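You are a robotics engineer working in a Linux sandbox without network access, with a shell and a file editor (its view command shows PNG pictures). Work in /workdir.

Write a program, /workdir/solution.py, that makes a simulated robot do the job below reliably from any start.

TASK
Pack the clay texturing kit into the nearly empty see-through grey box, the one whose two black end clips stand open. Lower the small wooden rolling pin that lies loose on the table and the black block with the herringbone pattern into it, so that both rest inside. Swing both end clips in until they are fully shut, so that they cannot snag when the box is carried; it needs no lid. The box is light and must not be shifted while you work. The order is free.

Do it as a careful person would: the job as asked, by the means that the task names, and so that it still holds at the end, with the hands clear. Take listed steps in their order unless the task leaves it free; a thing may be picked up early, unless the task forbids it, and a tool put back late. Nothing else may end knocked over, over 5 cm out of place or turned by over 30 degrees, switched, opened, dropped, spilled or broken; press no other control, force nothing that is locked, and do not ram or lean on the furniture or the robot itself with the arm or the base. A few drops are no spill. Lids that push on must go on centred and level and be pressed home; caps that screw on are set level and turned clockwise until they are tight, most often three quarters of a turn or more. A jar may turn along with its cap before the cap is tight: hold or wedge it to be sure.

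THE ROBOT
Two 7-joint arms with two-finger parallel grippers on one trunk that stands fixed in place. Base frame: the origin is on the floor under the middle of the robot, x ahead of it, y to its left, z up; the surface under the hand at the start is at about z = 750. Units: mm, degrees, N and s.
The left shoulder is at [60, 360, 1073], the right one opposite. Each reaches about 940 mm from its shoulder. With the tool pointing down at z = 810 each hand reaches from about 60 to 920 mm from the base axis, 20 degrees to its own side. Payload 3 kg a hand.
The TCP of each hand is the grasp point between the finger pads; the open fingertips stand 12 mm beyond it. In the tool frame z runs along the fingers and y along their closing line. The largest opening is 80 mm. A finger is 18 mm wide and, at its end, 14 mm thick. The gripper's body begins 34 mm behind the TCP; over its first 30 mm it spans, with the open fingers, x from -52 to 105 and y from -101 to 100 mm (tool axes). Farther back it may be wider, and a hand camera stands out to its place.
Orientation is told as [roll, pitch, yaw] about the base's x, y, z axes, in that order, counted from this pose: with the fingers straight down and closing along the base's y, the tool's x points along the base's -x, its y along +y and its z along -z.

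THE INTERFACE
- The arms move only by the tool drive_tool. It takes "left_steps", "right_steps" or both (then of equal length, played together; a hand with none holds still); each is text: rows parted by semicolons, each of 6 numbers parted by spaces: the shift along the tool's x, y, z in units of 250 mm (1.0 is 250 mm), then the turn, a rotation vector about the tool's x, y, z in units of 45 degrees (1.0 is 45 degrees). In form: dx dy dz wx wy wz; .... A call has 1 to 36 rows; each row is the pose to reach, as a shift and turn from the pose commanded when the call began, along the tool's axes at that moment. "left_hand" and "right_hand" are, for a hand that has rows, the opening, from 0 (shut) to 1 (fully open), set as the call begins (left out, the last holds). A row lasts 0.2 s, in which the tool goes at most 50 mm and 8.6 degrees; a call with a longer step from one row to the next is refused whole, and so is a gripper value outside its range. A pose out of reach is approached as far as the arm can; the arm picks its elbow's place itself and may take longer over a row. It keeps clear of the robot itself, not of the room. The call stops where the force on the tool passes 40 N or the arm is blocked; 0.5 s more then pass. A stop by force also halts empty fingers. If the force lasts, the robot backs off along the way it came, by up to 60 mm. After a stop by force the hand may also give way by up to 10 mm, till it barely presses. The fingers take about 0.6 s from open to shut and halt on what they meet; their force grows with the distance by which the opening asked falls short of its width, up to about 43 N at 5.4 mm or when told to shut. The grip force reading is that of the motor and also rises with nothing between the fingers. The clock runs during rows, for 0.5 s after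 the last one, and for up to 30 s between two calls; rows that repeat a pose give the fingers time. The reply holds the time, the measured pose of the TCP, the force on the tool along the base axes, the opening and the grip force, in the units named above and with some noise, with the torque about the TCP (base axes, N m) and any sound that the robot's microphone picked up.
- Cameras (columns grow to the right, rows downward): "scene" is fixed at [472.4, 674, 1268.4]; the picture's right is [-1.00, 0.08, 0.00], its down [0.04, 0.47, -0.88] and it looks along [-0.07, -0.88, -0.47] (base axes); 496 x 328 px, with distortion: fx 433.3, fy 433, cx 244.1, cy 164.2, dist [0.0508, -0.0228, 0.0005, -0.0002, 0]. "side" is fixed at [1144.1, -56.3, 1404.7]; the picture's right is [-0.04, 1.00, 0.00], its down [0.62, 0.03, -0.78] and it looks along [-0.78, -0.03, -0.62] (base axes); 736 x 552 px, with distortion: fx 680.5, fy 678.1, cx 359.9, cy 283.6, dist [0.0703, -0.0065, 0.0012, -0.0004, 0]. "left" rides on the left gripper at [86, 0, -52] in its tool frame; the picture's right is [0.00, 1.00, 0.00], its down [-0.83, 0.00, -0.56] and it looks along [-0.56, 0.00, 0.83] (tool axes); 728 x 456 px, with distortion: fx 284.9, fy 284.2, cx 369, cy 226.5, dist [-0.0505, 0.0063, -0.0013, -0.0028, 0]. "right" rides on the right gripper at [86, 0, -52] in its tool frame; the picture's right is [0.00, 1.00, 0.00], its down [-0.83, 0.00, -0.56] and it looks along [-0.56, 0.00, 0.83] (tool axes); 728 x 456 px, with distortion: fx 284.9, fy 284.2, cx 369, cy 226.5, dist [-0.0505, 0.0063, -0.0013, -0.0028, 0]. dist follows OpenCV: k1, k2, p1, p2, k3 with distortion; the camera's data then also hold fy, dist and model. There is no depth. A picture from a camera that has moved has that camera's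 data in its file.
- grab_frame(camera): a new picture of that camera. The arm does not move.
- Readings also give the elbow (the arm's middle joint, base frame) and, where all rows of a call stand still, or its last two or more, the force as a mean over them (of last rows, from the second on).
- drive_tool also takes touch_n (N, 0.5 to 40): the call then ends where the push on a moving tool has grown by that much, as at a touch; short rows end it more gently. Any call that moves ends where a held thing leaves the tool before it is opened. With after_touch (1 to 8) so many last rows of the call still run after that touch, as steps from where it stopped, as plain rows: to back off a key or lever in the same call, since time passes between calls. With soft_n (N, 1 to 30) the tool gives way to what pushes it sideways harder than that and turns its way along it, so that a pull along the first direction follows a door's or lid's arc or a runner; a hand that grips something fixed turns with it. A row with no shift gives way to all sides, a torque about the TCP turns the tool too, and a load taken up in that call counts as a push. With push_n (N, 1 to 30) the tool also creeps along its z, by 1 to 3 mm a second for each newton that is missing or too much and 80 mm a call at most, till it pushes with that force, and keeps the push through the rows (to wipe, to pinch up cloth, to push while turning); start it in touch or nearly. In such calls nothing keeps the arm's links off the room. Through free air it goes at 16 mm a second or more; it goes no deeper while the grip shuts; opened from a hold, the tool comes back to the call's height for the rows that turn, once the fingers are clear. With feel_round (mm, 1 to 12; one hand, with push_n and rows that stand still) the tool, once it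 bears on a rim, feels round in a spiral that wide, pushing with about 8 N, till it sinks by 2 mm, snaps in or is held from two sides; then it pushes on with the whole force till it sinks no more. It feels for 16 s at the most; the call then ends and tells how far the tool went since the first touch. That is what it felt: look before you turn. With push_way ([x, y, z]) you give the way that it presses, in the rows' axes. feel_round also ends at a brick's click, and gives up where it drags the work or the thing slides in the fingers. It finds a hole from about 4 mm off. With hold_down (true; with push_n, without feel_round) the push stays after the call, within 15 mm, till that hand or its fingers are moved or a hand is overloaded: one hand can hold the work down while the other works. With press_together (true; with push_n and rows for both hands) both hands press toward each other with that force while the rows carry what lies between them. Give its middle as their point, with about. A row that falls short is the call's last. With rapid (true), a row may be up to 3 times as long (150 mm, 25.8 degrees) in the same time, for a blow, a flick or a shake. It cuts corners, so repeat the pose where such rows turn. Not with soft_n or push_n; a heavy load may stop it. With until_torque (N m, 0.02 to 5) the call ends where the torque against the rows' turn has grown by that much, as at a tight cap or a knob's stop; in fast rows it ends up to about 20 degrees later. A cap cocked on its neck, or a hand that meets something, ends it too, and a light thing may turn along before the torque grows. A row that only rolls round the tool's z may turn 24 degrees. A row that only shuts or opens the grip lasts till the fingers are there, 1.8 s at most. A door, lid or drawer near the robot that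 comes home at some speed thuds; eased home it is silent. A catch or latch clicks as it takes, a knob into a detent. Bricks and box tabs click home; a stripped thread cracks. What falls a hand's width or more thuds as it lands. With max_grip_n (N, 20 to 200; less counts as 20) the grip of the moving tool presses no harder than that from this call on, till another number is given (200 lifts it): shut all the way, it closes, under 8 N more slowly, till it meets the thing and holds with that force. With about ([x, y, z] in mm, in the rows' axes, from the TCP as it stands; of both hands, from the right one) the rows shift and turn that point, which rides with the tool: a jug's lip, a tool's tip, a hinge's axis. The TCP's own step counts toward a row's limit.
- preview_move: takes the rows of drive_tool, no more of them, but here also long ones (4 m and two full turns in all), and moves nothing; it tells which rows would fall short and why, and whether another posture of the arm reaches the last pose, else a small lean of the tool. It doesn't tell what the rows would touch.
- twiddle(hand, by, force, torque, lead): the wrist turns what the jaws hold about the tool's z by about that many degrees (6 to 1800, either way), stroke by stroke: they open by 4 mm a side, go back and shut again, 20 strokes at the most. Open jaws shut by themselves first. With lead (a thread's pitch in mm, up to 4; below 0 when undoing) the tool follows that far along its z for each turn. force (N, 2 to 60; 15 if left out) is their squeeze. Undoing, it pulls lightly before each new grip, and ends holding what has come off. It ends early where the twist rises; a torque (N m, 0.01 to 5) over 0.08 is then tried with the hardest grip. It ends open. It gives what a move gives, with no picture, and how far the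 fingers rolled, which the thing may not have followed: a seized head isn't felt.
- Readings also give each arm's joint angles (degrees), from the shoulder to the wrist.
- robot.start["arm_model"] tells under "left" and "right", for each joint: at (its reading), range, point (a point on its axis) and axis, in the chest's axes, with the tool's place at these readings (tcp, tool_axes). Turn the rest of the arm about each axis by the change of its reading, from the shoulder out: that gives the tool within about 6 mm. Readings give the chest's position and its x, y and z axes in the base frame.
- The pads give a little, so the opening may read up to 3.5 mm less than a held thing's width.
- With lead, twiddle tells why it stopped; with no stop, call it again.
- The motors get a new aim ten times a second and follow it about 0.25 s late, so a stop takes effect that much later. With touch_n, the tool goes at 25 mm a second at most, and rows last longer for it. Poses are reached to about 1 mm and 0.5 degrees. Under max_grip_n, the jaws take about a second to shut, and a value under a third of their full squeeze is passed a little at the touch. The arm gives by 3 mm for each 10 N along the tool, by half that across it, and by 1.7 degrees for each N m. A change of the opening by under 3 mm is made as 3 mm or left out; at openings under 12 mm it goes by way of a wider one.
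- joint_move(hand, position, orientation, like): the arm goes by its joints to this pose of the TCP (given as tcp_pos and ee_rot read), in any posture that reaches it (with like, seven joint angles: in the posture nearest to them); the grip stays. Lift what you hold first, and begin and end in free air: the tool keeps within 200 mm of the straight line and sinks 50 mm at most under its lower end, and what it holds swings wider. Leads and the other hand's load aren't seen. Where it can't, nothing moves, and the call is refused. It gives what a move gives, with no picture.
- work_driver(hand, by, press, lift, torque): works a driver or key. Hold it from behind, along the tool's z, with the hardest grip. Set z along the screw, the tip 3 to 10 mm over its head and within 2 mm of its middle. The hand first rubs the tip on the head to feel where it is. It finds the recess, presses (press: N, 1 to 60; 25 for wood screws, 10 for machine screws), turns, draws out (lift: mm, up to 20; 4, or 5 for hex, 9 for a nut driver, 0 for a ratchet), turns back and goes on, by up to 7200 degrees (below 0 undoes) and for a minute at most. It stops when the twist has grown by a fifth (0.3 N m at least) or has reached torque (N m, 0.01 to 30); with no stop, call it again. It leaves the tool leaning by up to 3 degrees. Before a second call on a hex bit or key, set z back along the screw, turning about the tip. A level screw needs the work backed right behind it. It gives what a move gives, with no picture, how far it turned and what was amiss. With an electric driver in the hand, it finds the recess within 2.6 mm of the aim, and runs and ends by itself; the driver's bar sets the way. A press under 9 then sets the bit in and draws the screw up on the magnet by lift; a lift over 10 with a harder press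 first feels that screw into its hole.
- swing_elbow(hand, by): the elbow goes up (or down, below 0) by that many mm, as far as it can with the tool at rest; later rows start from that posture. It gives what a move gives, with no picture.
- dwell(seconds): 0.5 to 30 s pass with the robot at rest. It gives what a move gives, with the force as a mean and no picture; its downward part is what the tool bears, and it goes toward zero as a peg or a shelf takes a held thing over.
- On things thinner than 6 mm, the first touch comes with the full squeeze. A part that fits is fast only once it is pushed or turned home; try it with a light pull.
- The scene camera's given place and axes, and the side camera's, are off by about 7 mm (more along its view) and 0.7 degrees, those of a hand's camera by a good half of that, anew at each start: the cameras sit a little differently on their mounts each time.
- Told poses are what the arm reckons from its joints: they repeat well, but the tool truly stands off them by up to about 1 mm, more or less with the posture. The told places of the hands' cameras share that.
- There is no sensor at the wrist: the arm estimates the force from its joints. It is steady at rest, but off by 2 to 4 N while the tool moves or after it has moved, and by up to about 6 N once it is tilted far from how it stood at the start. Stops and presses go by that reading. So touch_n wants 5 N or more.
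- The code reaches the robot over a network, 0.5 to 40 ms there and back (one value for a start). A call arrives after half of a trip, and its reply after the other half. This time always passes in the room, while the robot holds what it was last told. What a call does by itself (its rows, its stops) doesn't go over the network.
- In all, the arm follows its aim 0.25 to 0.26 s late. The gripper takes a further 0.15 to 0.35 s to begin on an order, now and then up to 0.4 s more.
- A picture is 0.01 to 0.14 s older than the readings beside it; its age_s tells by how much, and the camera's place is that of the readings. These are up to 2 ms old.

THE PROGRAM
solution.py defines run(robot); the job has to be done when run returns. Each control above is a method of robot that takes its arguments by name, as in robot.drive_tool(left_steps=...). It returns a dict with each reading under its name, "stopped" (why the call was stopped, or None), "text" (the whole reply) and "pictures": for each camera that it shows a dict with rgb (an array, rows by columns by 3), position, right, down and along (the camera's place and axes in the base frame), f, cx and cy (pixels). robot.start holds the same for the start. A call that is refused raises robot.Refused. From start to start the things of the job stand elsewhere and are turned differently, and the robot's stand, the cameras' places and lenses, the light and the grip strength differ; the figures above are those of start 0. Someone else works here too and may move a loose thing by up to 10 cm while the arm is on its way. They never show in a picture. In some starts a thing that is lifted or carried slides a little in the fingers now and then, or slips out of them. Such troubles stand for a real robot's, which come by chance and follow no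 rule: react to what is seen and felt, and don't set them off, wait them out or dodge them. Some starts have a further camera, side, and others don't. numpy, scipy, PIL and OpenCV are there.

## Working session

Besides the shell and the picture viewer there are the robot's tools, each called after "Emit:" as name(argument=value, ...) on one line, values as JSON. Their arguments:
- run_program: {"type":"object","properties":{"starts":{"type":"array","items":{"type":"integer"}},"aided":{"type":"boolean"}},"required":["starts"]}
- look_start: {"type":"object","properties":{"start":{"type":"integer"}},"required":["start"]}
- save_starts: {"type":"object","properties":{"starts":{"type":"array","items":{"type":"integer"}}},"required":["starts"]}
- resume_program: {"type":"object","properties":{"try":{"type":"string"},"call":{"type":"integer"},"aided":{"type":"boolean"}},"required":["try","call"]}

Start 0 reads:
clock: 0.0
left_tcp_pos: [527.4, 204.6, 1106.9]
left_ee_rot: [0.0, 0.0, 0.0]
left_ft_force: [0.0, 0.0, 0.0]
left_torque: [0.0, 0.0, 0.0]
left_opening: 80.1
left_finger_force: 0.0
left_joint angles: [11.7, -11.0, 6.3, 125.5, 1.3, 65.4, 17.3]
left_elbow: [78.1, 347.0, 1399.1]
right_tcp_pos: [599.1, -340.8, 1134.4]
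right_ee_rot: [0.0, 0.1, 0.0]
right_ft_force: [0.0, 0.0, 0.0]
right_torque: [0.0, 0.0, 0.0]
right_opening: 80.1
right_finger_force: 0.1
right_joint angles: [1.8, -3.6, 0.3, 113.3, 0.0, 70.3, 2.1]
right_elbow: [122.0, -358.1, 1394.0]
chest position: [-0.0, 0.0, 1072.9]
chest axes: [[1.0, -0.0002, 0.0], [0.0002, 1.0, 0.0], [0.0, 0.0, 1.0]]
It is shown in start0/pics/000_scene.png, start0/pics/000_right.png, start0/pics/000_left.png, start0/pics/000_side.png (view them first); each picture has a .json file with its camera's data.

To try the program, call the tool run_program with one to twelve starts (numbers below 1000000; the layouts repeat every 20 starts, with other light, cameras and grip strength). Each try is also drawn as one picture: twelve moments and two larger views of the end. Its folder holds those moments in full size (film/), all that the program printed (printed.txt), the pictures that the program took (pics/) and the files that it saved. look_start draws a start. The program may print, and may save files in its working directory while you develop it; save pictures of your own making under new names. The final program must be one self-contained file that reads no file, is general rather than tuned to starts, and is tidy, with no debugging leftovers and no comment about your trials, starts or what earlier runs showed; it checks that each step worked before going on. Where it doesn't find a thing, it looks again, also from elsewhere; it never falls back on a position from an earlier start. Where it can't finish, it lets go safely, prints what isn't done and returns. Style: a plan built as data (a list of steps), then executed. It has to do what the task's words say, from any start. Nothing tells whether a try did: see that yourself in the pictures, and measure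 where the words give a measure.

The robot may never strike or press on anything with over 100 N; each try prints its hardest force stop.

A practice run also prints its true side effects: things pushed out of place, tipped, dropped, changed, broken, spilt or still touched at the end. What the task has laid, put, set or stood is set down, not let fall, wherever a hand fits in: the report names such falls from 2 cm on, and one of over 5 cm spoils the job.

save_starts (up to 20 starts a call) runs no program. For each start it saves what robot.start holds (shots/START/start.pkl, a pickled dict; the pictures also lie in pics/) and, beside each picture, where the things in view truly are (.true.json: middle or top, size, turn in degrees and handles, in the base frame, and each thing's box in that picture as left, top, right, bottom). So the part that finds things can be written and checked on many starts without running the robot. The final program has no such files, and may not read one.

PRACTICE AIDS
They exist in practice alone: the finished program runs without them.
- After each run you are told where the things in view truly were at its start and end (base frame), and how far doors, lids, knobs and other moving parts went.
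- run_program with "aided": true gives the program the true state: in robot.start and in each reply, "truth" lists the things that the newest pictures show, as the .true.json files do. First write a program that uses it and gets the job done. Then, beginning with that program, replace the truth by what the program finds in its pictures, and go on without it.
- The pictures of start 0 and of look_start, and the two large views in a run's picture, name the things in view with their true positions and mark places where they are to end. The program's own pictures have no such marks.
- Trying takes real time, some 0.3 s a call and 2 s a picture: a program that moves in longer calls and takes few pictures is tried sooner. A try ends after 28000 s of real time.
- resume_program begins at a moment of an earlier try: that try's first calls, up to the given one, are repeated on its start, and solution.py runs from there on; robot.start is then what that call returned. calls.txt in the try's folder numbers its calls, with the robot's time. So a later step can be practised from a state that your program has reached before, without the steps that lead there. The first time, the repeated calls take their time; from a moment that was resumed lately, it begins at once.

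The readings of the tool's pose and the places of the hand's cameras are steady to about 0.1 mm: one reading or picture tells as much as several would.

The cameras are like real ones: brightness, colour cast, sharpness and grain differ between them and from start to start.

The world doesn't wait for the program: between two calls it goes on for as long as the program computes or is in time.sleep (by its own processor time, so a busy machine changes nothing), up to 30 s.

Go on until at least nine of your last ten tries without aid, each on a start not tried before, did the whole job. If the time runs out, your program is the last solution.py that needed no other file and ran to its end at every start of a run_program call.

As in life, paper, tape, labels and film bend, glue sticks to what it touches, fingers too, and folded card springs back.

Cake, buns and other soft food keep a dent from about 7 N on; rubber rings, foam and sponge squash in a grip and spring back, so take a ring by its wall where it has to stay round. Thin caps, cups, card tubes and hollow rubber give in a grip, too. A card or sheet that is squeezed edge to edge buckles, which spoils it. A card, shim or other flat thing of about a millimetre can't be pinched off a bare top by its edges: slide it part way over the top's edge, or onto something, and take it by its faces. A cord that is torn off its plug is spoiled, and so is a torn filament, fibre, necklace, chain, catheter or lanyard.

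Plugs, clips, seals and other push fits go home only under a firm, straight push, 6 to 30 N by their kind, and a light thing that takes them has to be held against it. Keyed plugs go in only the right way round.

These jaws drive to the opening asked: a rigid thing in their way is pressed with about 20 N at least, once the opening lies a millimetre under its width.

```bash
cd /workdir; ls -laR . | head -50; cat start0/pics/*.json; nproc; free -g; python3 -c "import cv2, scipy, numpy; print(cv2.__version__, scipy.__version__, numpy.__version__)"; pip list 2>/dev/null
```

```text
.:
total 16
drwxr-xr-x  4 agent agent 4096 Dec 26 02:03 .
drwxr-xr-x 22 root  root  4096 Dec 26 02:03 ..
drwxr-xr-x  2 agent agent 4096 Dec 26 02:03 pics
drwxr-xr-x  3 agent agent 4096 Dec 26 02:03 start0

./pics:
total 8
drwxr-xr-x 2 agent agent 4096 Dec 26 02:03 .
drwxr-xr-x 4 agent agent 4096 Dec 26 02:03 ..

./start0:
total 12
drwxr-xr-x 3 agent agent 4096 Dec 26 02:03 .
drwxr-xr-x 4 agent agent 4096 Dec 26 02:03 ..
drwxr-xr-x 2 agent agent 4096 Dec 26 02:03 pics

./start0/pics:
total 1668
drwxr-xr-x 2 agent agent   4096 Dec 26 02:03 .
drwxr-xr-x 3 agent agent   4096 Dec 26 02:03 ..
-rw-r--r-- 1 agent agent    271 Jan  1  1970 000_left.json
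-rw-r--r-- 1 agent agent 518574 Jan  1  1970 000_left.png
-rw-r--r-- 1 agent agent    271 Jan  1  1970 000_right.json
-rw-r--r-- 1 agent agent 483131 Jan  1  1970 000_right.png
-rw-r--r-- 1 agent agent    272 Jan  1  1970 000_scene.json
-rw-r--r-- 1 agent agent 232059 Jan  1  1970 000_scene.png
-rw-r--r-- 1 agent agent    274 Jan  1  1970 000_side.json
-rw-r--r-- 1 agent agent 446181 Jan  1  1970 000_side.png
{"position": [440.8, 205.4, 1159.3], "right": [-0.0005, 1.0, -0.0], "down": [0.8261, 0.0004, 0.5635], "along": [0.5635, 0.0002, -0.8261], "f": 284.9, "cx": 369.0, "cy": 226.5, "fy": 284.2, "dist": [-0.0505, 0.0063, -0.0013, -0.0028, 0], "model": "radial", "age_s": 0.035}{"position": [511.6, -339.8, 1186.4], "right": [-0.0007, 1.0, -0.0], "down": [0.8266, 0.0006, 0.5628], "along": [0.5628, 0.0003, -0.8266], "f": 284.9, "cx": 369.0, "cy": 226.5, "fy": 284.2, "dist": [-0.0505, 0.0063, -0.0013, -0.0028, 0], "model": "radial", "age_s": 0.04}{"position": [472.4, 674.0, 1268.4], "right": [-0.997, 0.0772, 0.0], "down": [0.0366, 0.472, -0.8808], "along": [-0.068, -0.8782, -0.4734], "f": 433.3, "cx": 244.1, "cy": 164.2, "fy": 433.0, "dist": [0.0508, -0.0228, 0.0005, -0.0002, 0], "model": "radial", "age_s": 0.026}{"position": [1144.1, -56.3, 1404.7], "right": [-0.042, 0.9991, 0.0], "down": [0.6206, 0.0261, -0.7837], "along": [-0.783, -0.0329, -0.6212], "f": 680.5, "cx": 359.9, "cy": 283.6, "fy": 678.1, "dist": [0.0703, -0.0065, 0.0012, -0.0004, 0], "model": "radial", "age_s": 0.051}2
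               total        used        free      shared  buff/cache   available
Mem:               3           0           3           0           0           3
Swap:              0           0           0
4.12.0 1.16.1 2.3.5
```

View /workdir/start0/pics/000_scene.png

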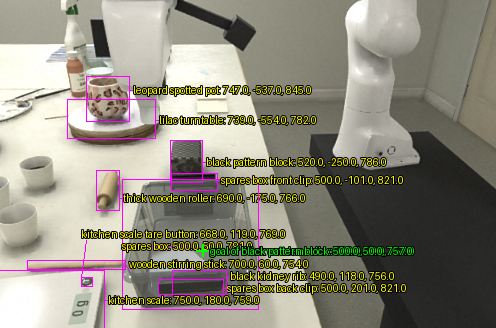

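View /workdir/start0/pics/000_side.png

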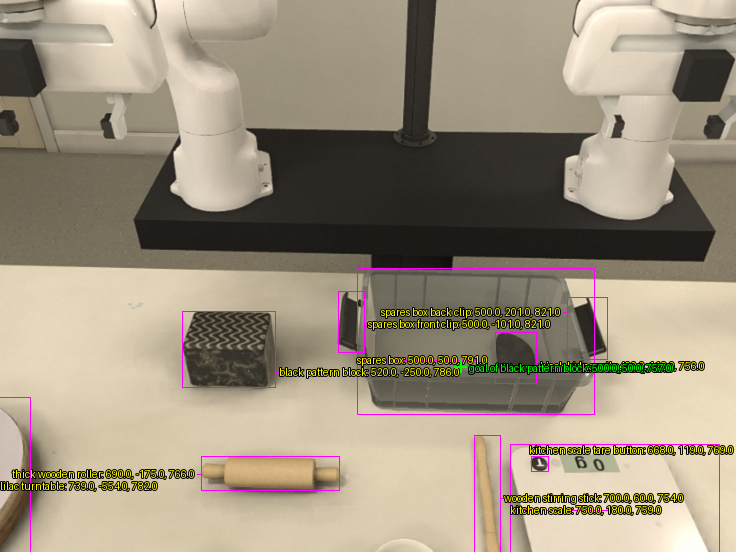

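View /workdir/start0/pics/000_left.png

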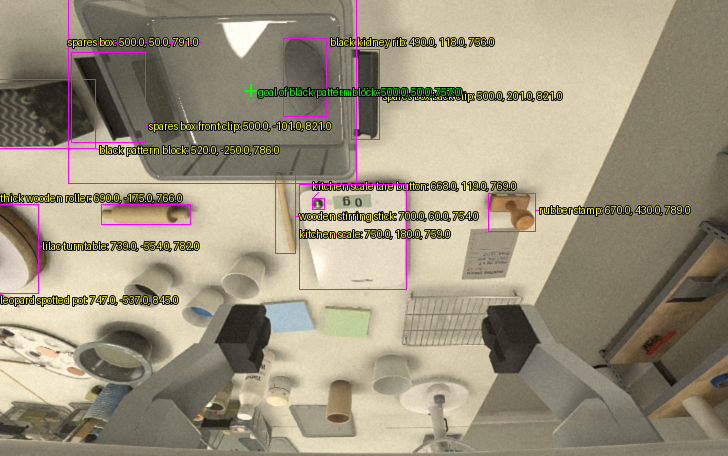

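View /workdir/start0/pics/000_right.png

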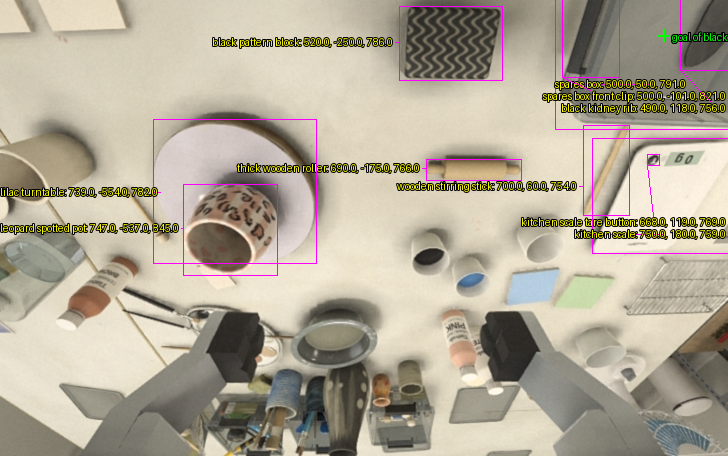

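Emit:
save_starts(starts=[0,1,2,3,4,5,6,7,8,9,10,11,12,13,14,15,16,17,18,19])

```text
shots/0: start.pkl, pics/000_scene.true.json, pics/000_right.true.json, pics/000_left.true.json, pics/000_side.true.json
shots/1: start.pkl, pics/000_scene.true.json, pics/000_right.true.json, pics/000_left.true.json, pics/000_side.true.json
shots/2: start.pkl, pics/000_scene.true.json, pics/000_right.true.json, pics/000_left.true.json, pics/000_side.true.json
shots/3: start.pkl, pics/000_scene.true.json, pics/000_right.true.json, pics/000_left.true.json, pics/000_side.true.json
shots/4: start.pkl, pics/000_scene.true.json, pics/000_right.true.json, pics/000_left.true.json, pics/000_side.true.json
shots/5: start.pkl, pics/000_scene.true.json, pics/000_right.true.json, pics/000_left.true.json, pics/000_side.true.json
shots/6: start.pkl, pics/000_scene.true.json, pics/000_right.true.json, pics/000_left.true.json, pics/000_side.true.json
shots/7: start.pkl, pics/000_scene.true.json, pics/000_right.true.json, pics/000_left.true.json, pics/000_side.true.json
shots/8: start.pkl, pics/000_scene.true.json, pics/000_right.true.json, pics/000_left.true.json, pics/000_side.true.json
shots/9: start.pkl, pics/000_scene.true.json, pics/000_right.true.json, pics/000_left.true.json, pics/000_side.true.json
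shots/10: start.pkl, pics/000_scene.true.json, pics/000_right.true.json, pics/000_left.true.json, pics/000_side.true.json
shots/11: start.pkl, pics/000_scene.true.json, pics/000_right.true.json, pics/000_left.true.json, pics/000_side.true.json
shots/12: start.pkl, pics/000_scene.true.json, pics/000_right.true.json, pics/000_left.true.json, pics/000_side.true.json
shots/13: start.pkl, pics/000_scene.true.json, pics/000_right.true.json, pics/000_left.true.json, pics/000_side.true.json
shots/14: start.pkl, pics/000_scene.true.json, pics/000_right.true.json, pics/000_left.true.json, pics/000_side.true.json
shots/15: start.pkl, pics/000_scene.true.json, pics/000_right.true.json, pics/000_left.true.json, pics/000_side.true.json
shots/16: start.pkl, pics/000_scene.true.json, pics/000_right.true.json, pics/000_left.true.json, pics/000_side.true.json
shots/17: start.pkl, pics/000_scene.true.json, pics/000_right.true.json, pics/000_left.true.json, pics/000_side.true.json
shots/18: start.pkl, pics/000_scene.true.json, pics/000_right.true.json, pics/000_left.true.json, pics/000_side.true.json
shots/19: start.pkl, pics/000_scene.true.json, pics/000_right.true.json, pics/000_left.true.json, pics/000_side.true.json
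```

```bash
cd /workdir; ls shots/0 shots/0/pics; cat shots/0/pics/000_side.true.json; echo; python3 -c "
import pickle
d=pickle.load(open('shots/0/start.pkl','rb'))
for k,v in d.items():
    if k=='pictures':
        for c,p in v.items(): print(c,{a:(b if a!='rgb' else b.shape) for a,b in p.items()})
    else: print(k,repr(v))
"
```

```text
shots/0:
pics
start.pkl

shots/0/pics:
000_left.json
000_left.png
000_left.true.json
000_right.json
000_right.png
000_right.true.json
000_scene.json
000_scene.png
000_scene.true.json
000_side.json
000_side.png
000_side.true.json
{"time_s": 0.0, "things": [{"name": "thick wooden roller", "centre": [690.0, -175.0, 766.0], "size": [150.0, 33.0, 31.0], "yaw": -90.0, "tilt": 0, "foot_top_z": [750.0, 781.0], "box": [201, 456, 339, 490]}, {"name": "spares box", "centre": [500.0, 50.0, 791.0], "size": [198.0, 270.0, 82.0], "yaw": 0.0, "tilt": 0, "foot_top_z": [750.0, 832.0], "box": [357, 268, 594, 414]}, {"name": "black pattern block", "centre": [520.0, -250.0, 786.0], "size": [100.0, 70.0, 72.0], "yaw": -90.0, "tilt": 0, "foot_top_z": [750.0, 822.0], "box": [182, 311, 275, 387]}, {"name": "spares box front clip", "centre": [500.0, -101.0, 821.0], "handles": [[500.0, -108.0, 825.0]], "moves": "turns", "axis": [1.0, 0.0, 0.0], "pivot": [500.0, -88.0, 814.0], "now": 60.4, "shut_open": [0.0, 120.0], "box": [338, 291, 364, 352]}, {"name": "spares box back clip", "centre": [500.0, 201.0, 821.0], "handles": [[500.0, 207.0, 825.0]], "moves": "turns", "axis": [-1.0, 0.0, 0.0], "pivot": [500.0, 187.0, 814.0], "now": 60.4, "shut_open": [0.0, 120.0], "box": [567, 297, 607, 359]}, {"name": "black kidney rib", "centre": [490.0, 118.0, 756.0], "corners": [[529.0, 101.0, 756.0], [524.0, 132.0, 755.0], [457.0, 133.0, 757.0], [451.0, 101.0, 756.0]], "top_z":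 758.0, "box": [495, 332, 536, 383]}, {"name": "kitchen scale tare button", "centre": [668.0, 119.0, 769.0], "handles": [[668.0, 119.0, 771.0]], "moves": "slides", "axis": [0.0, 0.0, -1.0], "now": -0.0, "shut_open": [0.0, 2.0], "box": [531, 456, 548, 471]}, {"name": "leopard spotted pot", "centre": [747.0, -537.0, 845.0], "size": [116.0, 116.0, 105.0], "yaw": -90.0, "tilt": 0, "foot_top_z": [792.0, 897.0]}, {"name": "kitchen scale", "centre": [750.0, 180.0, 759.0], "size": [170.0, 220.0, 18.0], "yaw": -86.0, "tilt": 0, "foot_top_z": [750.0, 768.0], "box": [510, 444, 719, 575]}, {"name": "wooden stirring stick", "centre": [700.0, 60.0, 754.0], "size": [160.0, 12.0, 8.0], "yaw": 0.0, "tilt": 1, "foot_top_z": [749.0, 759.0], "box": [474, 435, 500, 566]}, {"name": "rubber stamp", "centre": [670.0, 430.0, 789.0], "size": [62.0, 32.0, 78.0], "yaw": -90.0, "tilt": 0, "foot_top_z": [750.0, 828.0], "handles": [[670.0, 430.0, 811.0]]}, {"name": "lilac turntable", "centre": [739.0, -554.0, 782.0], "handles": [[612.0, -554.0, 782.0]], "moves": "turns", "axis": [0.0, 0.0, 1.0], "pivot": [739.0, -554.0, 780.0], "now": -0.0, "shut_open": [0.0, 360.0], "box": [-32, 397, 30, 563]}]}
stopped None
text 'clock: 0.0\nleft_tcp_pos: [527.4, 204.6, 1106.9]\nleft_ee_rot: [0.0, 0.0, 0.0]\nleft_ft_force: [0.0, 0.0, 0.0]\nleft_torque: [0.0, 0.0, 0.0]\nleft_opening: 80.1\nleft_finger_force: 0.0\nleft_joint angles: [11.7, -11.0, 6.3, 125.5, 1.3, 65.4, 17.3]\nleft_elbow: [78.1, 347.0, 1399.1]\nright_tcp_pos: [599.1, -340.8, 1134.4]\nright_ee_rot: [0.0, 0.1, 0.0]\nright_ft_force: [0.0, 0.0, 0.0]\nright_torque: [0.0, 0.0, 0.0]\nright_opening: 80.1\nright_finger_force: 0.1\nright_joint angles: [1.8, -3.6, 0.3, 113.3, 0.0, 70.3, 2.1]\nright_elbow: [122.0, -358.1, 1394.0]\nchest position: [-0.0, 0.0, 1072.9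]\nchest axes: [[1.0, -0.0002, 0.0], [0.0002, 1.0, 0.0], [0.0, 0.0, 1.0]]'
clock 0.0
left_tcp_pos [527.4, 204.6, 1106.9]
left_ee_rot [0.0, 0.0, 0.0]
left_ft_force [0.0, 0.0, 0.0]
left_torque [0.0, 0.0, 0.0]
left_opening 80.1
left_finger_force 0.0
left_joint angles [11.7, -11.0, 6.3, 125.5, 1.3, 65.4, 17.3]
left_elbow [78.1, 347.0, 1399.1]
right_tcp_pos [599.1, -340.8, 1134.4]
right_ee_rot [0.0, 0.1, 0.0]
right_ft_force [0.0, 0.0, 0.0]
right_torque [0.0, 0.0, 0.0]
right_opening 80.1
right_finger_force 0.1
right_joint angles [1.8, -3.6, 0.3, 113.3, 0.0, 70.3, 2.1]
right_elbow [122.0, -358.1, 1394.0]
chest position [-0.0, 0.0, 1072.9]
chest axes [[1.0, -0.0002, 0.0], [0.0002, 1.0, 0.0], [0.0, 0.0, 1.0]]
scene {'position': array([ 472.4,  674. , 1268.4]), 'right': array([-0.997 ,  0.0772,  0.    ]), 'down': array([ 0.0366,  0.472 , -0.8808]), 'along': array([-0.068 , -0.8782, -0.4734]), 'f': 433.3, 'cx': 244.1, 'cy': 164.2, 'fy': 433.0, 'dist': array([ 0.0508, -0.0228,  0.0005, -0.0002,  0.    ]), 'model': 'radial', 'age_s': 0.026, 'rgb': (328, 496, 3)}
right {'position': array([ 511.6, -339.8, 1186.4]), 'right': array([-7.e-04,  1.e+00, -0.e+00]), 'down': array([8.266e-01, 6.000e-04, 5.628e-01]), 'along': array([ 5.628e-01,  3.000e-04, -8.266e-01]), 'f': 284.9, 'cx': 369.0, 'cy': 226.5, 'fy': 284.2, 'dist': array([-0.0505,  0.0063, -0.0013, -0.0028,  0.    ]), 'model': 'radial', 'age_s': 0.04, 'rgb': (456, 728, 3)}
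left {'position': array([ 440.8,  205.4, 1159.3]), 'right': array([-5.e-04,  1.e+00, -0.e+00]), 'down': array([8.261e-01, 4.000e-04, 5.635e-01]), 'along': array([ 5.635e-01,  2.000e-04, -8.261e-01]), 'f': 284.9, 'cx': 369.0, 'cy': 226.5, 'fy': 284.2, 'dist': array([-0.0505,  0.0063, -0.0013, -0.0028,  0.    ]), 'model': 'radial', 'age_s': 0.035, 'rgb': (456, 728, 3)}
side {'position': array([1144.1,  -56.3, 1404.7]), 'right': array([-0.042 ,  0.9991,  0.    ]), 'down': array([ 0.6206,  0.0261, -0.7837]), 'along': array([-0.783 , -0.0329, -0.6212]), 'f': 680.5, 'cx': 359.9, 'cy': 283.6, 'fy': 678.1, 'dist': array([ 0.0703, -0.0065,  0.0012, -0.0004,  0.    ]), 'model': 'radial', 'age_s': 0.051, 'rgb': (552, 736, 3)}
arm_model {'left': {'at': [11.69, -11.0, 6.33, 125.54, 1.33, 65.4, 17.32], 'range': [[-164.0, 164.0], [-99.0, 99.0], [-164.0, 164.0], [6.0, 174.0], [-164.0, 164.0], [-33.0, 179.0], [-209.0, 119.0]], 'point': [[60.0, 360.0, 0.0], [60.0, 360.0, 0.0], [0.9, 372.2, 310.2], [77.9, 347.0, 325.8], [443.4, 230.8, 241.0], [443.4, 230.8, 241.0], [527.4, 204.6, 134.0]], 'axis': [[0.0, 0.0, -1.0], [0.2026, 0.9793, 0.0], [0.1869, -0.0387, -0.9816], [0.3074, 0.9514, 0.021], [-0.8679, 0.2712, 0.4162], [0.2983, 0.9545, 0.0], [0.0, 0.0, 1.0]], 'slides': [False, False, False, False, False, False, False], 'tcp': [527.4, 204.6, 34.0], 'tool_axes': [[-1.0, 0.0005, 0.0], [0.0005, 1.0, 0.0], [0.0, 0.0, -1.0]]}, 'right': {'at': [1.75, -3.58, 0.32, 113.32, 0.0, 70.33, 2.08], 'range': [[-164.0, 164.0], [-99.0, 99.0], [-164.0, 164.0], [6.0, 174.0], [-164.0, 164.0], [-33.0, 179.0], [-209.0, 119.0]], 'point': [[60.0, -360.0, 0.0], [60.0, -360.0, 0.0], [40.3, -360.6, 315.4], [122.6, -357.6, 320.5], [511.6, -343.6, 268.5], [511.6, -343.6, 268.5], [599.4, -340.4, 161.4]], 'axis': [[0.0, 0.0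, 1.0], [-0.0306, 0.9995, 0.0], [-0.0624, -0.0019, 0.9981], [-0.0361, 0.9993, -0.0003], [0.9406, 0.0339, -0.3378], [-0.0361, 0.9993, -0.0004], [-0.0012, -0.0004, -1.0]], 'slides': [False, False, False, False, False, False, False], 'tcp': [599.3, -340.5, 61.4], 'tool_axes': [[-1.0, 0.0001, 0.0012], [0.0001, 1.0, -0.0004], [-0.0012, -0.0004, -1.0]]}}
```

```bash
cd /workdir; python3 -c "
import pickle,json,glob
for s in range(20):
    d=pickle.load(open(f'shots/{s}/start.pkl','rb'))
    print('---',s,list(d['pictures']),d['left_tcp_pos'],d['right_tcp_pos'],d['left_ee_rot'],d['right_ee_rot'],d.get('chest position'))
    T={}
    for f in glob.glob(f'shots/{s}/pics/*.true.json'):
        j=json.load(open(f))
        for t in (j if isinstance(j,list) else j['things']):
            T[t['name']]=t
    for n,t in sorted(T.items()):
        print('   ',{k:v for k,v in t.items() if k!='box'})
" | head -120
```

```text
--- 0 ['scene', 'right', 'left', 'side'] [527.4, 204.6, 1106.9] [599.1, -340.8, 1134.4] [0.0, 0.0, 0.0] [0.0, 0.1, 0.0] [-0.0, 0.0, 1072.9]
    {'name': 'black kidney rib', 'centre': [490.0, 118.0, 756.0], 'corners': [[529.0, 101.0, 756.0], [524.0, 132.0, 755.0], [457.0, 133.0, 757.0], [451.0, 101.0, 756.0]], 'top_z': 758.0}
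    {'name': 'black pattern block', 'centre': [520.0, -250.0, 786.0], 'size': [100.0, 70.0, 72.0], 'yaw': -90.0, 'tilt': 0, 'foot_top_z': [750.0, 822.0]}
    {'name': 'kitchen scale', 'centre': [750.0, 180.0, 759.0], 'size': [170.0, 220.0, 18.0], 'yaw': -86.0, 'tilt': 0, 'foot_top_z': [750.0, 768.0]}
    {'name': 'kitchen scale tare button', 'centre': [668.0, 119.0, 769.0], 'handles': [[668.0, 119.0, 771.0]], 'moves': 'slides', 'axis': [0.0, 0.0, -1.0], 'now': -0.0, 'shut_open': [0.0, 2.0]}
    {'name': 'leopard spotted pot', 'centre': [747.0, -537.0, 845.0], 'size': [116.0, 116.0, 105.0], 'yaw': -90.0, 'tilt': 0, 'foot_top_z': [792.0, 897.0]}
    {'name': 'lilac turntable', 'centre': [739.0, -554.0, 782.0], 'handles': [[612.0, -554.0, 782.0]], 'moves': 'turns', 'axis': [0.0, 0.0, 1.0], 'pivot': [739.0, -554.0, 780.0], 'now': -0.0, 'shut_open': [0.0, 360.0]}
    {'name': 'rubber stamp', 'centre': [670.0, 430.0, 789.0], 'size': [62.0, 32.0, 78.0], 'yaw': -90.0, 'tilt': 0, 'foot_top_z': [750.0, 828.0], 'handles': [[670.0, 430.0, 811.0]]}
    {'name': 'spares box', 'centre': [500.0, 50.0, 791.0], 'size': [198.0, 270.0, 82.0], 'yaw': 0.0, 'tilt': 0, 'foot_top_z': [750.0, 832.0]}
    {'name': 'spares box back clip', 'centre': [500.0, 201.0, 821.0], 'handles': [[500.0, 207.0, 825.0]], 'moves': 'turns', 'axis': [-1.0, 0.0, 0.0], 'pivot': [500.0, 187.0, 814.0], 'now': 60.4, 'shut_open': [0.0, 120.0]}
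    {'name': 'spares box front clip', 'centre': [500.0, -101.0, 821.0], 'handles': [[500.0, -108.0, 825.0]], 'moves': 'turns', 'axis': [1.0, 0.0, 0.0], 'pivot': [500.0, -88.0, 814.0], 'now': 60.4, 'shut_open': [0.0, 120.0]}
    {'name': 'thick wooden roller', 'centre': [690.0, -175.0, 766.0], 'size': [150.0, 33.0, 31.0], 'yaw': -90.0, 'tilt': 0, 'foot_top_z': [750.0, 781.0]}
    {'name': 'wooden stirring stick', 'centre': [700.0, 60.0, 754.0], 'size': [160.0, 12.0, 8.0], 'yaw': 0.0, 'tilt': 1, 'foot_top_z': [749.0, 759.0]}
--- 1 ['scene', 'right', 'left', 'side'] [524.7, 208.6, 1108.2] [535.8, -234.0, 1143.9] [0.0, 0.0, -0.1] [0.0, -0.1, 0.0] [-0.1, 0.1, 1073.0]
    {'name': 'black kidney rib', 'centre': [640.0, 118.0, 756.0], 'corners': [[679.0, 100.0, 756.0], [674.0, 132.0, 755.0], [607.0, 133.0, 757.0], [601.0, 101.0, 756.0]], 'top_z': 758.0}
    {'name': 'black pattern block', 'centre': [670.0, -250.0, 786.0], 'size': [100.0, 70.0, 72.0], 'yaw': -90.0, 'tilt': 0, 'foot_top_z': [750.0, 822.0]}
    {'name': 'spares box', 'centre': [650.0, 50.0, 791.0], 'size': [198.0, 270.0, 82.0], 'yaw': 0.0, 'tilt': 0, 'foot_top_z': [750.0, 832.0]}
    {'name': 'spares box back clip', 'centre': [650.0, 201.0, 821.0], 'handles': [[650.0, 207.0, 825.0]], 'moves': 'turns', 'axis': [-1.0, 0.0, 0.0], 'pivot': [650.0, 187.0, 814.0], 'now': 60.4, 'shut_open': [0.0, 120.0]}
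    {'name': 'spares box front clip', 'centre': [650.0, -101.0, 821.0], 'handles': [[650.0, -108.0, 825.0]], 'moves': 'turns', 'axis': [1.0, 0.0, 0.0], 'pivot': [650.0, -88.0, 814.0], 'now': 60.4, 'shut_open': [0.0, 120.0]}
    {'name': 'thick wooden roller', 'centre': [840.0, -175.0, 766.0], 'size': [150.0, 33.0, 31.0], 'yaw': -90.0, 'tilt': 0, 'foot_top_z': [750.0, 781.0]}
--- 2 ['scene', 'right', 'left', 'side'] [604.0, 216.9, 1147.2] [565.2, -311.7, 1088.6] [0.0, -0.1, 0.1] [0.0, 0.0, 0.0] [-0.1, 0.1, 1073.0]
    {'name': 'black kidney rib', 'centre': [590.0, 68.0, 756.0], 'corners': [[629.0, 51.0, 756.0], [624.0, 82.0, 755.0], [557.0, 83.0, 757.0], [551.0, 51.0, 756.0]], 'top_z': 758.0}
    {'name': 'black pattern block', 'centre': [620.0, -300.0, 786.0], 'size': [100.0, 70.0, 72.0], 'yaw': -90.0, 'tilt': 0, 'foot_top_z': [750.0, 822.0]}
    {'name': 'kitchen scale tare button', 'centre': [768.0, 69.0, 769.0], 'handles': [[768.0, 69.0, 771.0]], 'moves': 'slides', 'axis': [0.0, 0.0, -1.0], 'now': -0.0, 'shut_open': [0.0, 2.0]}
    {'name': 'rubber stamp', 'centre': [770.0, 380.0, 789.0], 'size': [62.0, 32.0, 78.0], 'yaw': -90.0, 'tilt': 0, 'foot_top_z': [750.0, 828.0], 'handles': [[770.0, 380.0, 811.0]]}
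    {'name': 'spares box', 'centre': [600.0, 0.0, 791.0], 'size': [198.0, 270.0, 82.0], 'yaw': 0.0, 'tilt': 0, 'foot_top_z': [750.0, 832.0]}
    {'name': 'spares box back clip', 'centre': [600.0, 151.0, 821.0], 'handles': [[600.0, 157.0, 825.0]], 'moves': 'turns', 'axis': [-1.0, 0.0, 0.0], 'pivot': [600.0, 137.0, 814.0], 'now': 60.4, 'shut_open': [0.0, 120.0]}
    {'name': 'spares box front clip', 'centre': [600.0, -151.0, 821.0], 'handles': [[600.0, -157.0, 825.0]], 'moves': 'turns', 'axis': [1.0, 0.0, 0.0], 'pivot': [600.0, -138.0, 814.0], 'now': 60.4, 'shut_open': [0.0, 120.0]}
    {'name': 'thick wooden roller', 'centre': [790.0, -225.0, 766.0], 'size': [150.0, 33.0, 31.0], 'yaw': -90.0, 'tilt': 0, 'foot_top_z': [750.0, 781.0]}
--- 3 ['scene', 'right', 'left', 'side'] [601.6, 224.4, 1097.7] [485.6, -179.8, 1060.3] [0.0, 0.0, 0.0] [0.0, 0.0, 0.0] [-0.1, 0.1, 1073.0]
    {'name': 'black kidney rib', 'centre': [490.0, 118.0, 756.0], 'corners': [[529.0, 101.0, 756.0], [524.0, 132.0, 755.0], [457.0, 133.0, 757.0], [451.0, 101.0, 756.0]], 'top_z': 758.0}
    {'name': 'black pattern block', 'centre': [520.0, -250.0, 786.0], 'size': [100.0, 70.0, 72.0], 'yaw': -90.0, 'tilt': 0, 'foot_top_z': [750.0, 822.0]}
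    {'name': 'kitchen scale', 'centre': [750.0, 180.0, 759.0], 'size': [170.0, 220.0, 18.0], 'yaw': -86.0, 'tilt': 0, 'foot_top_z': [750.0, 768.0]}
    {'name': 'kitchen scale tare button', 'centre': [668.0, 119.0, 769.0], 'handles': [[668.0, 119.0, 771.0]], 'moves': 'slides', 'axis': [0.0, 0.0, -1.0], 'now': -0.0, 'shut_open': [0.0, 2.0]}
    {'name': 'order ticket', 'centre': [790.0, 430.0, 751.0], 'corners': [[855.0, 388.0, 750.0], [850.0, 478.0, 750.0], [725.0, 472.0, 750.0], [730.0, 382.0, 750.0]], 'top_z': 752.0, 'own_corners': [[725.0, 472.0, 750.0], [730.0, 382.0, 750.0], [855.0, 388.0, 750.0], [850.0, 478.0, 750.0]], 'lies_open': 1.0}
    {'name': 'rubber stamp', 'centre': [670.0, 430.0, 789.0], 'size': [62.0, 32.0, 78.0], 'yaw': -90.0, 'tilt': 0, 'foot_top_z': [750.0, 828.0], 'handles': [[670.0, 430.0, 811.0]]}
    {'name': 'spares box', 'centre': [500.0, 50.0, 791.0], 'size': [198.0, 270.0, 82.0], 'yaw': 0.0, 'tilt': 0, 'foot_top_z': [750.0, 832.0]}
    {'name': 'spares box back clip', 'centre': [500.0, 201.0, 821.0], 'handles': [[500.0, 207.0, 825.0]], 'moves': 'turns', 'axis': [-1.0, 0.0, 0.0], 'pivot': [500.0, 187.0, 814.0], 'now': 60.4, 'shut_open': [0.0, 120.0]}
    {'name': 'spares box front clip', 'centre': [500.0, -101.0, 821.0], 'handles': [[500.0, -108.0, 825.0]], 'moves': 'turns', 'axis': [1.0, 0.0, 0.0], 'pivot': [500.0, -88.0, 814.0], 'now': 60.4, 'shut_open': [0.0, 120.0]}
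    {'name': 'thick wooden roller', 'centre': [690.0, -175.0, 766.0], 'size': [150.0, 33.0, 31.0], 'yaw': -90.0, 'tilt': 0, 'foot_top_z': [750.0, 781.0]}
    {'name': 'wooden stirring stick', 'centre': [700.0, 60.0, 754.0], 'size': [160.0, 12.0, 8.0], 'yaw': 0.0, 'tilt': 1, 'foot_top_z': [749.0, 759.0]}
--- 4 ['scene', 'right', 'left', 'side'] [587.0, 172.7, 1114.2] [524.2, -242.6, 1066.9] [0.0, 0.0, 0.0] [0.0, 0.0, 0.0] [0.0, -0.2, 1073.1]
    {'name': 'black kidney rib', 'centre': [440.0, 118.0, 756.0], 'corners': [[479.0, 101.0, 756.0], [474.0, 132.0, 755.0], [407.0, 133.0, 757.0], [401.0, 101.0, 756.0]], 'top_z': 758.0}
    {'name': 'black paint cup', 'centre': [800.0, -230.0, 778.0], 'size': [68.0, 66.0, 55.0], 'yaw': -90.0, 'tilt': 0, 'foot_top_z': [750.0, 805.0]}
    {'name': 'black pattern block', 'centre': [470.0, -250.0, 786.0], 'size': [100.0, 70.0, 72.0], 'yaw': -90.0, 'tilt': 0, 'foot_top_z': [750.0, 822.0]}
    {'name': 'kitchen scale', 'centre': [700.0, 180.0, 759.0], 'size': [170.0, 220.0, 18.0], 'yaw': -86.0, 'tilt': 0, 'foot_top_z': [750.0, 768.0]}
    {'name': 'kitchen scale tare button', 'centre': [618.0, 119.0, 769.0], 'handles': [[618.0, 119.0, 771.0]], 'moves': 'slides', 'axis': [0.0, 0.0, -1.0], 'now': -0.0, 'shut_open': [0.0, 2.0]}
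    {'name': 'leopard spotted pot', 'centre': [697.0, -537.0, 845.0], 'size': [116.0, 116.0, 105.0], 'yaw': -90.0, 'tilt': 0, 'foot_top_z': [792.0, 897.0]}
    {'name': 'mixing cup', 'centre': [770.0, -30.0, 778.0], 'size': [68.0, 66.0, 55.0], 'yaw': -90.0, 'tilt': 0, 'foot_top_z': [750.0, 805.0]}
    {'name': 'rubber stamp', 'centre': [620.0, 430.0, 789.0], 'size': [62.0, 32.0, 78.0], 'yaw': -90.0, 'tilt': 0, 'foot_top_z': [750.0, 828.0], 'handles': [[620.0, 430.0, 811.0]]}
    {'name': 'spares box', 'centre': [450.0, 50.0, 791.0], 'size': [198.0, 270.0, 82.0], 'yaw': 0.0, 'tilt': 0, 'foot_top_z': [750.0, 832.0]}
    {'name': 'spares box back clip', 'centre': [450.0, 201.0, 821.0], 'handles': [[450.0, 207.0, 825.0]], 'moves': 'turns', 'axis': [-1.0, 0.0, 0.0], 'pivot': [450.0, 187.0, 814.0], 'now': 60.4, 'shut_open': [0.0, 120.0]}
    {'name': 'spares box front clip', 'centre': [450.0, -101.0, 821.0], 'handles': [[450.0, -108.0, 825.0]], 'moves': 'turns', 'axis': [1.0, 0.0, 0.0], 'pivot': [450.0, -88.0, 814.0], 'now': 60.4, 'shut_open': [0.0, 120.0]}
    {'name': 'thick wooden roller', 'centre': [640.0, -175.0, 766.0], 'size': [150.0, 33.0, 31.0], 'yaw': -90.0, 'tilt': 0, 'foot_top_z': [750.0, 781.0]}
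    {'name': 'wooden stirring stick', 'centre': [650.0, 60.0, 754.0], 'size': [160.0, 12.0, 8.0], 'yaw': 0.0, 'tilt': 1, 'foot_top_z': [749.0, 759.0]}
--- 5 ['scene', 'right', 'left', 'side'] [587.7, 228.4, 1056.3] [488.5, -255.1, 1118.7] [0.0, 0.0, 0.0] [0.0, 0.1, 0.0] [-0.0, -0.0, 1073.1]
    {'name': 'black kidney rib', 'centre': [590.0, 118.0, 756.0], 'corners': [[629.0, 101.0, 756.0], [624.0, 132.0, 755.0], [557.0, 133.0, 757.0], [551.0, 101.0, 756.0]], 'top_z': 758.0}
    {'name': 'black pattern block', 'centre': [620.0, -250.0, 786.0], 'size': [100.0, 70.0, 72.0], 'yaw': -90.0, 'tilt': 0, 'foot_top_z': [750.0, 822.0]}
    {'name': 'kitchen scale', 'centre': [850.0, 180.0, 759.0], 'size': [170.0, 220.0, 18.0], 'yaw': -86.0, 'tilt': 0, 'foot_top_z': [750.0, 768.0]}
    {'name': 'kitchen scale tare button', 'centre': [768.0, 119.0, 769.0], 'handles': [[768.0, 119.0, 771.0]], 'moves': 'slides', 'axis': [0.0, 0.0, -1.0], 'now': -0.0, 'shut_open': [0.0, 2.0]}
    {'name': 'rubber stamp', 'centre': [770.0, 430.0, 789.0], 'size': [62.0, 32.0, 78.0], 'yaw': -90.0, 'tilt': 0, 'foot_top_z': [750.0, 828.0], 'handles': [[770.0, 430.0, 811.0]]}
    {'name': 'spares box', 'centre': [600.0, 50.0, 791.0], 'size': [198.0, 270.0, 82.0], 'yaw': 0.0, 'tilt': 0, 'foot_top_z': [750.0, 832.0]}
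    {'name': 'spares box back clip', 'centre': [600.0, 201.0, 821.0], 'handles': [[600.0, 207.0, 825.0]], 'moves': 'turns', 'axis': [-1.0, 0.0, 0.0], 'pivot': [600.0, 187.0, 814.0], 'now': 60.4, 'shut_open': [0.0, 120.0]}
    {'name': 'spares box front clip', 'centre': [600.0, -101.0, 821.0], 'handles': [[600.0, -107.0, 825.0]], 'moves': 'turns', 'axis': [1.0, 0.0, 0.0], 'pivot': [600.0, -88.0, 814.0], 'now': 60.4, 'shut_open': [0.0, 120.0]}
    {'name': 'thick wooden roller', 'centre': [790.0, -175.0, 766.0], 'size': [150.0, 33.0, 31.0], 'yaw': -90.0, 'tilt': 0, 'foot_top_z': [750.0, 781.0]}
    {'name': 'wooden stirring stick', 'centre': [800.0, 60.0, 754.0], 'size': [160.0, 12.0, 8.0], 'yaw': 0.0, 'tilt': 1, 'foot_top_z': [749.0, 759.0]}
--- 6 ['scene', 'right', 'left', 'side'] [562.4, 95.0, 1079.7] [493.1, -376.3, 1126.3] [0.0, 0.0, -0.1] [-0.1, 0.0, 0.1] [-0.1, 0.0, 1073.0]
    {'name': 'black kidney rib', 'centre': [590.0, 18.0, 756.0], 'corners': [[629.0, 1.0, 756.0], [624.0, 32.0, 755.0], [557.0, 33.0, 757.0], [551.0, 1.0, 756.0]], 'top_z': 758.0}
    {'name': 'black pattern block', 'centre': [620.0, -350.0, 786.0], 'size': [100.0, 70.0, 72.0], 'yaw': -90.0, 'tilt': 0, 'foot_top_z': [750.0, 822.0]}
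    {'name': 'kitchen scale', 'centre': [850.0, 80.0, 759.0], 'size': [170.0, 220.0, 18.0], 'yaw': -86.0, 'tilt': 0, 'foot_top_z': [750.0, 768.0]}
    {'name': 'kitchen scale tare button', 'centre': [768.0, 19.0, 769.0], 'handles': [[768.0, 19.0, 771.0]], 'moves': 'slides', 'axis': [0.0, 0.0, -1.0], 'now': -0.0, 'shut_open': [0.0, 2.0]}
    {'name': 'rubber stamp', 'centre': [770.0, 330.0, 789.0], 'size': [62.0, 32.0, 78.0], 'yaw': -90.0, 'tilt': 0, 'foot_top_z': [750.0, 828.0], 'handles': [[770.0, 330.0, 811.0]]}
    {'name': 'spares box', 'centre': [600.0, -50.0, 791.0], 'size': [198.0, 270.0, 82.0], 'yaw': 0.0, 'tilt': 0, 'foot_top_z': [750.0, 832.0]}
    {'name': 'spares box back clip', 'centre': [600.0, 101.0, 821.0], 'handles': [[600.0, 107.0, 825.0]], 'moves': 'turns', 'axis': [-1.0, 0.0, 0.0], 'pivot': [600.0, 87.0, 814.0], 'now': 60.4, 'shut_open': [0.0, 120.0]}
    {'name': 'spares box front clip', 'centre': [600.0, -201.0, 821.0], 'handles': [[600.0, -207.0, 825.0]], 'moves': 'turns', 'axis': [1.0, 0.0, 0.0], 'pivot': [600.0, -188.0, 814.0], 'now': 60.4, 'shut_open': [0.0, 120.0]}
    {'name': 'thick wooden roller', 'centre': [790.0, -275.0, 766.0], 'size': [150.0, 33.0, 31.0], 'yaw': -90.0, 'tilt': 0, 'foot_top_z': [750.0, 781.0]}
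    {'name': 'wooden stirring stick', 'centre': [800.0, -40.0, 754.0], 'size': [160.0, 12.0, 8.0], 'yaw': 0.0, 'tilt': 1, 'foot_top_z': [749.0, 759.0]}
--- 7 ['scene', 'right', 'left', 'side'] [577.8, 123.1, 1140.5] [468.7, -222.4, 1120.3] [0.0, 0.0, 0.0] [0.0, 0.0, 0.0] [0.2, -0.1, 1073.1]
    {'name': 'black kidney rib', 'centre': [640.0, 68.0, 756.0], 'corners': [[679.0, 51.0, 756.0], [674.0, 82.0, 755.0], [607.0, 83.0, 757.0], [601.0, 51.0, 756.0]], 'top_z': 758.0}
    {'name': 'black pattern block', 'centre': [670.0, -300.0, 786.0], 'size': [100.0, 70.0, 72.0], 'yaw': -90.0, 'tilt': 0, 'foot_top_z': [750.0, 822.0]}
    {'name': 'kitchen scale tare button', 'centre': [818.0, 69.0, 769.0], 'handles': [[818.0, 69.0, 771.0]], 'moves': 'slides', 'axis': [0.0, 0.0, -1.0], 'now': -0.0, 'shut_open': [0.0, 2.0]}
    {'name': 'spares box', 'centre': [650.0, 0.0, 791.0], 'size': [198.0, 270.0, 82.0], 'yaw': 0.0, 'tilt': 0, 'foot_top_z': [750.0, 832.0]}
    {'name': 'spares box back clip', 'centre': [650.0, 151.0, 821.0], 'handles': [[650.0, 157.0, 825.0]], 'moves': 'turns', 'axis': [-1.0, 0.0, 0.0], 'pivot': [650.0, 137.0, 814.0], 'now': 60.4, 'shut_open': [0.0, 120.0]}
    {'name': 'spares box front clip', 'centre': [650.0, -151.0, 821.0], 'handles': [[650.0, -157.0, 825.0]], 'moves': 'turns', 'axis': [1.0, 0.0, 0.0], 'pivot': [650.0, -138.0, 814.0], 'now': 60.4, 'shut_open': [0.0, 120.0]}
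    {'name': 'thick wooden roller', 'centre': [840.0, -225.0, 766.0], 'size': [150.0, 33.0, 31.0], 'yaw': -90.0, 'tilt': 0, 'foot_top_z': [750.0, 781.0]}
--- 8 ['scene', 'right', 'left', 'side'] [491.3, 304.2, 1103.3] [503.3, -186.3, 1098.7] [0.0, 0.0, 0.0] [0.0, 0.0, 0.0] [0.0, 0.3, 1073.0]
    {'name': 'black kidney rib', 'centre': [590.0, 218.0, 756.0], 'corners': [[629.0, 201.0, 756.0], [624.0, 232.0, 755.0], [557.0, 233.0, 757.0], [551.0, 201.0, 756.0]], 'top_z': 758.0}
    {'name': 'black pattern block', 'centre': [620.0, -150.0, 786.0], 'size': [100.0, 70.0, 72.0], 'yaw': -90.0, 'tilt': 0, 'foot_top_z': [750.0, 822.0]}
    {'name': 'kitchen scale tare button', 'centre': [768.0, 219.0, 769.0], 'handles': [[768.0, 219.0, 771.0]], 'moves': 'slides', 'axis': [0.0, 0.0, -1.0], 'now': -0.0, 'shut_open': [0.0, 2.0]}
    {'name': 'spares box', 'centre': [600.0, 150.0, 791.0], 'size': [198.0, 270.0, 82.0], 'yaw': 0.0, 'tilt': 0, 'foot_top_z': [750.0, 832.0]}
    {'name': 'spares box back clip', 'centre': [600.0, 301.0, 821.0], 'handles': [[600.0, 307.0, 825.0]], 'moves': 'turns', 'axis': [-1.0, 0.0, 0.0], 'pivot': [600.0, 287.0, 814.0], 'now': 60.4, 'shut_open': [0.0, 120.0]}
    {'name': 'spares box front clip', 'centre': [600.0, -1.0, 821.0], 'handles': [[600.0, -8.0, 825.0]], 'moves': 'turns', 'axis': [1.0, 0.0, 0.0], 'pivot': [600.0, 12.0, 814.0], 'now': 60.4, 'shut_open': [0.0, 120.0]}
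    {'name': 'thick wooden roller', 'centre': [790.0, -75.0, 766.0], 'size': [150.0, 33.0, 31.0], 'yaw': -90.0, 'tilt': 0, 'foot_top_z': [750.0, 781.0]}
--- 9 ['scene', 'right', 'left', 'side'] [489.6, 354.5, 1102.9] [620.1, -132.1, 1144.7] [0.0, 0.0, 0.0] [0.0, 0.0, 0.0] [0.1, -0.0, 1073.0]
    {'name': 'black kidney rib', 'centre': [540.0, 218.0, 756.0], 'corners': [[579.0, 201.0, 756.0], [574.0, 232.0, 755.0], [507.0, 233.0, 757.0], [501.0, 201.0, 756.0]], 'top_z': 758.0}
    {'name': 'black pattern block', 'centre': [570.0, -150.0, 786.0], 'size': [100.0, 70.0, 72.0], 'yaw': -90.0, 'tilt': 0, 'foot_top_z': [750.0, 822.0]}
    {'name': 'kitchen scale tare button', 'centre': [718.0, 219.0, 769.0], 'handles': [[718.0, 219.0, 771.0]], 'moves': 'slides', 'axis': [0.0, 0.0, -1.0], 'now': -0.0, 'shut_open': [0.0, 2.0]}
    {'name': 'rubber stamp', 'centre': [720.0, 530.0, 789.0], 'size': [62.0, 32.0, 78.0], 'yaw': -90.0, 'tilt': 0, 'foot_top_z': [750.0, 828.0], 'handles': [[720.0, 530.0, 811.0]]}
    {'name': 'spares box', 'centre': [550.0, 150.0, 791.0], 'size': [198.0, 270.0, 82.0], 'yaw': 0.0, 'tilt': 0, 'foot_top_z': [750.0, 832.0]}
    {'name': 'spares box back clip', 'centre': [550.0, 301.0, 821.0], 'handles': [[550.0, 307.0, 825.0]], 'moves': 'turns', 'axis': [-1.0, 0.0, 0.0], 'pivot': [550.0, 287.0, 814.0], 'now': 60.4, 'shut_open': [0.0, 120.0]}
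    {'name': 'spares box front clip', 'centre': [550.0, -1.0, 821.0], 'handles': [[550.0, -8.0, 825.0]], 'moves': 'turns', 'axis': [1.0, 0.0, 0.0], 'pivot': [550.0, 12.0, 814.0], 'now': 60.4, 'shut_open': [0.0, 120.0]}
    {'name': 'thick wooden roller', 'centre': [740.0, -75.0, 766.0], 'size': [150.0, 33.0, 31.0], 'yaw': -90.0, 'tilt': 0, 'foot_top_z': [750.0, 781.0]}
--- 10 ['scene', 'right', 'left', 'side'] [625.4, 255.2, 1087.0] [651.3, -170.5, 1138.1] [0.0, 0.0, 0.0] [0.0, 0.0, -0.1] [0.1, -0.2, 1073.1]
    {'name': 'black kidney rib', 'centre': [440.0, 168.0, 756.0], 'corners': [[479.0, 151.0, 756.0], [474.0, 182.0, 755.0], [407.0, 183.0, 757.0], [401.0, 151.0, 756.0]], 'top_z': 758.0}
    {'name': 'black paint cup', 'centre': [800.0, -180.0, 778.0], 'size': [68.0, 66.0, 55.0], 'yaw': -90.0, 'tilt': 0, 'foot_top_z': [750.0, 805.0]}
    {'name': 'black pattern block', 'centre': [470.0, -200.0, 786.0], 'size': [100.0, 70.0, 72.0], 'yaw': -90.0, 'tilt': 0, 'foot_top_z': [750.0, 822.0]}
    {'name': 'blue paint cup', 'centre': [860.0, -90.0, 778.0], 'size': [68.0, 66.0, 55.0], 'yaw': -90.0, 'tilt': 0, 'foot_top_z': [750.0, 805.0]}
    {'name': 'kitchen scale', 'centre': [700.0, 230.0, 759.0], 'size': [170.0, 220.0, 18.0], 'yaw': -86.0, 'tilt': 0, 'foot_top_z': [750.0, 768.0]}
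    {'name': 'kitchen scale tare button', 'centre': [618.0, 169.0, 769.0], 'handles': [[618.0, 169.0, 771.0]], 'moves': 'slides', 'axis': [0.0, 0.0, -1.0], 'now': -0.0, 'shut_open': [0.0, 2.0]}
    {'name': 'leopard spotted pot', 'centre': [697.0, -487.0, 845.0], 'size': [116.0, 116.0, 105.0], 'yaw': -90.0, 'tilt': 0, 'foot_top_z': [792.0, 897.0]}
    {'name': 'lid', 'centre': [1020.0, -90.0, 893.0], 'size': [32.0, 32.0, 16.0], 'yaw': -70.0, 'tilt': 0, 'foot_top_z': [885.0, 901.0]}
    {'name': 'mixing cup', 'centre': [770.0, 20.0, 778.0], 'size': [68.0, 66.0, 55.0], 'yaw': -90.0, 'tilt': 0, 'foot_top_z': [750.0, 805.0]}
    {'name': 'order ticket', 'centre': [740.0, 480.0, 751.0], 'corners': [[805.0, 438.0, 750.0], [800.0, 528.0, 750.0], [675.0, 522.0, 750.0], [680.0, 432.0, 750.0]], 'top_z': 752.0, 'own_corners': [[675.0, 522.0, 750.0], [680.0, 432.0, 750.0], [805.0, 438.0, 750.0], [800.0, 528.0, 750.0]], 'lies_open': 1.0}
    {'name': 'rubber stamp', 'centre': [620.0, 480.0, 789.0], 'size': [62.0, 32.0, 78.0], 'yaw': -90.0, 'tilt': 0, 'foot_top_z': [750.0, 828.0], 'handles': [[620.0, 480.0, 811.0]]}
    {'name': 'spares box', 'centre': [450.0, 100.0, 791.0], 'size': [198.0, 270.0, 82.0], 'yaw': 0.0, 'tilt': 0, 'foot_top_z': [750.0, 832.0]}
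    {'name': 'spares box back clip', 'centre': [450.0, 251.0, 821.0], 'handles': [[450.0, 257.0, 825.0]], 'moves': 'turns', 'axis': [-1.0, 0.0, 0.0], 'pivot': [450.0, 237.0, 814.0], 'now': 60.4, 'shut_open': [0.0, 120.0]}
    {'name': 'spares box front clip', 'centre': [450.0, -51.0, 821.0], 'handles': [[450.0, -58.0, 825.0]], 'moves': 'turns', 'axis': [1.0, 0.0, 0.0], 'pivot': [450.0, -38.0, 814.0], 'now': 60.4, 'shut_open': [0.0, 120.0]}
    {'name': 'thick wooden roller', 'centre': [640.0, -125.0, 766.0], 'size': [150.0, 33.0, 31.0], 'yaw': -90.0, 'tilt': 0, 'foot_top_z': [750.0, 781.0]}
    {'name': 'wooden stirring stick', 'centre': [650.0, 110.0, 754.0], 'size': [160.0, 12.0, 8.0], 'yaw': 0.0, 'tilt': 1, 'foot_top_z': [749.0, 759.0]}
--- 11 ['scene', 'right', 'left', 'side'] [518.3, 138.0, 1044.3] [570.4, -297.4, 1120.8] [0.0, 0.0, 0.0] [-0.1, 0.0, 0.0] [-0.1, 0.1, 1072.9]Traceback (most recent call last):
  File "<string>", line 12, in <module>
    print('   ',{k:v for k,v in t.items() if k!='box'})
    ~~~~~^^^^^^^^^^^^^^^^^^^^^^^^^^^^^^^^^^^^^^^^^^^^^^
BrokenPipeError: [Errno 32] Broken pipe
```

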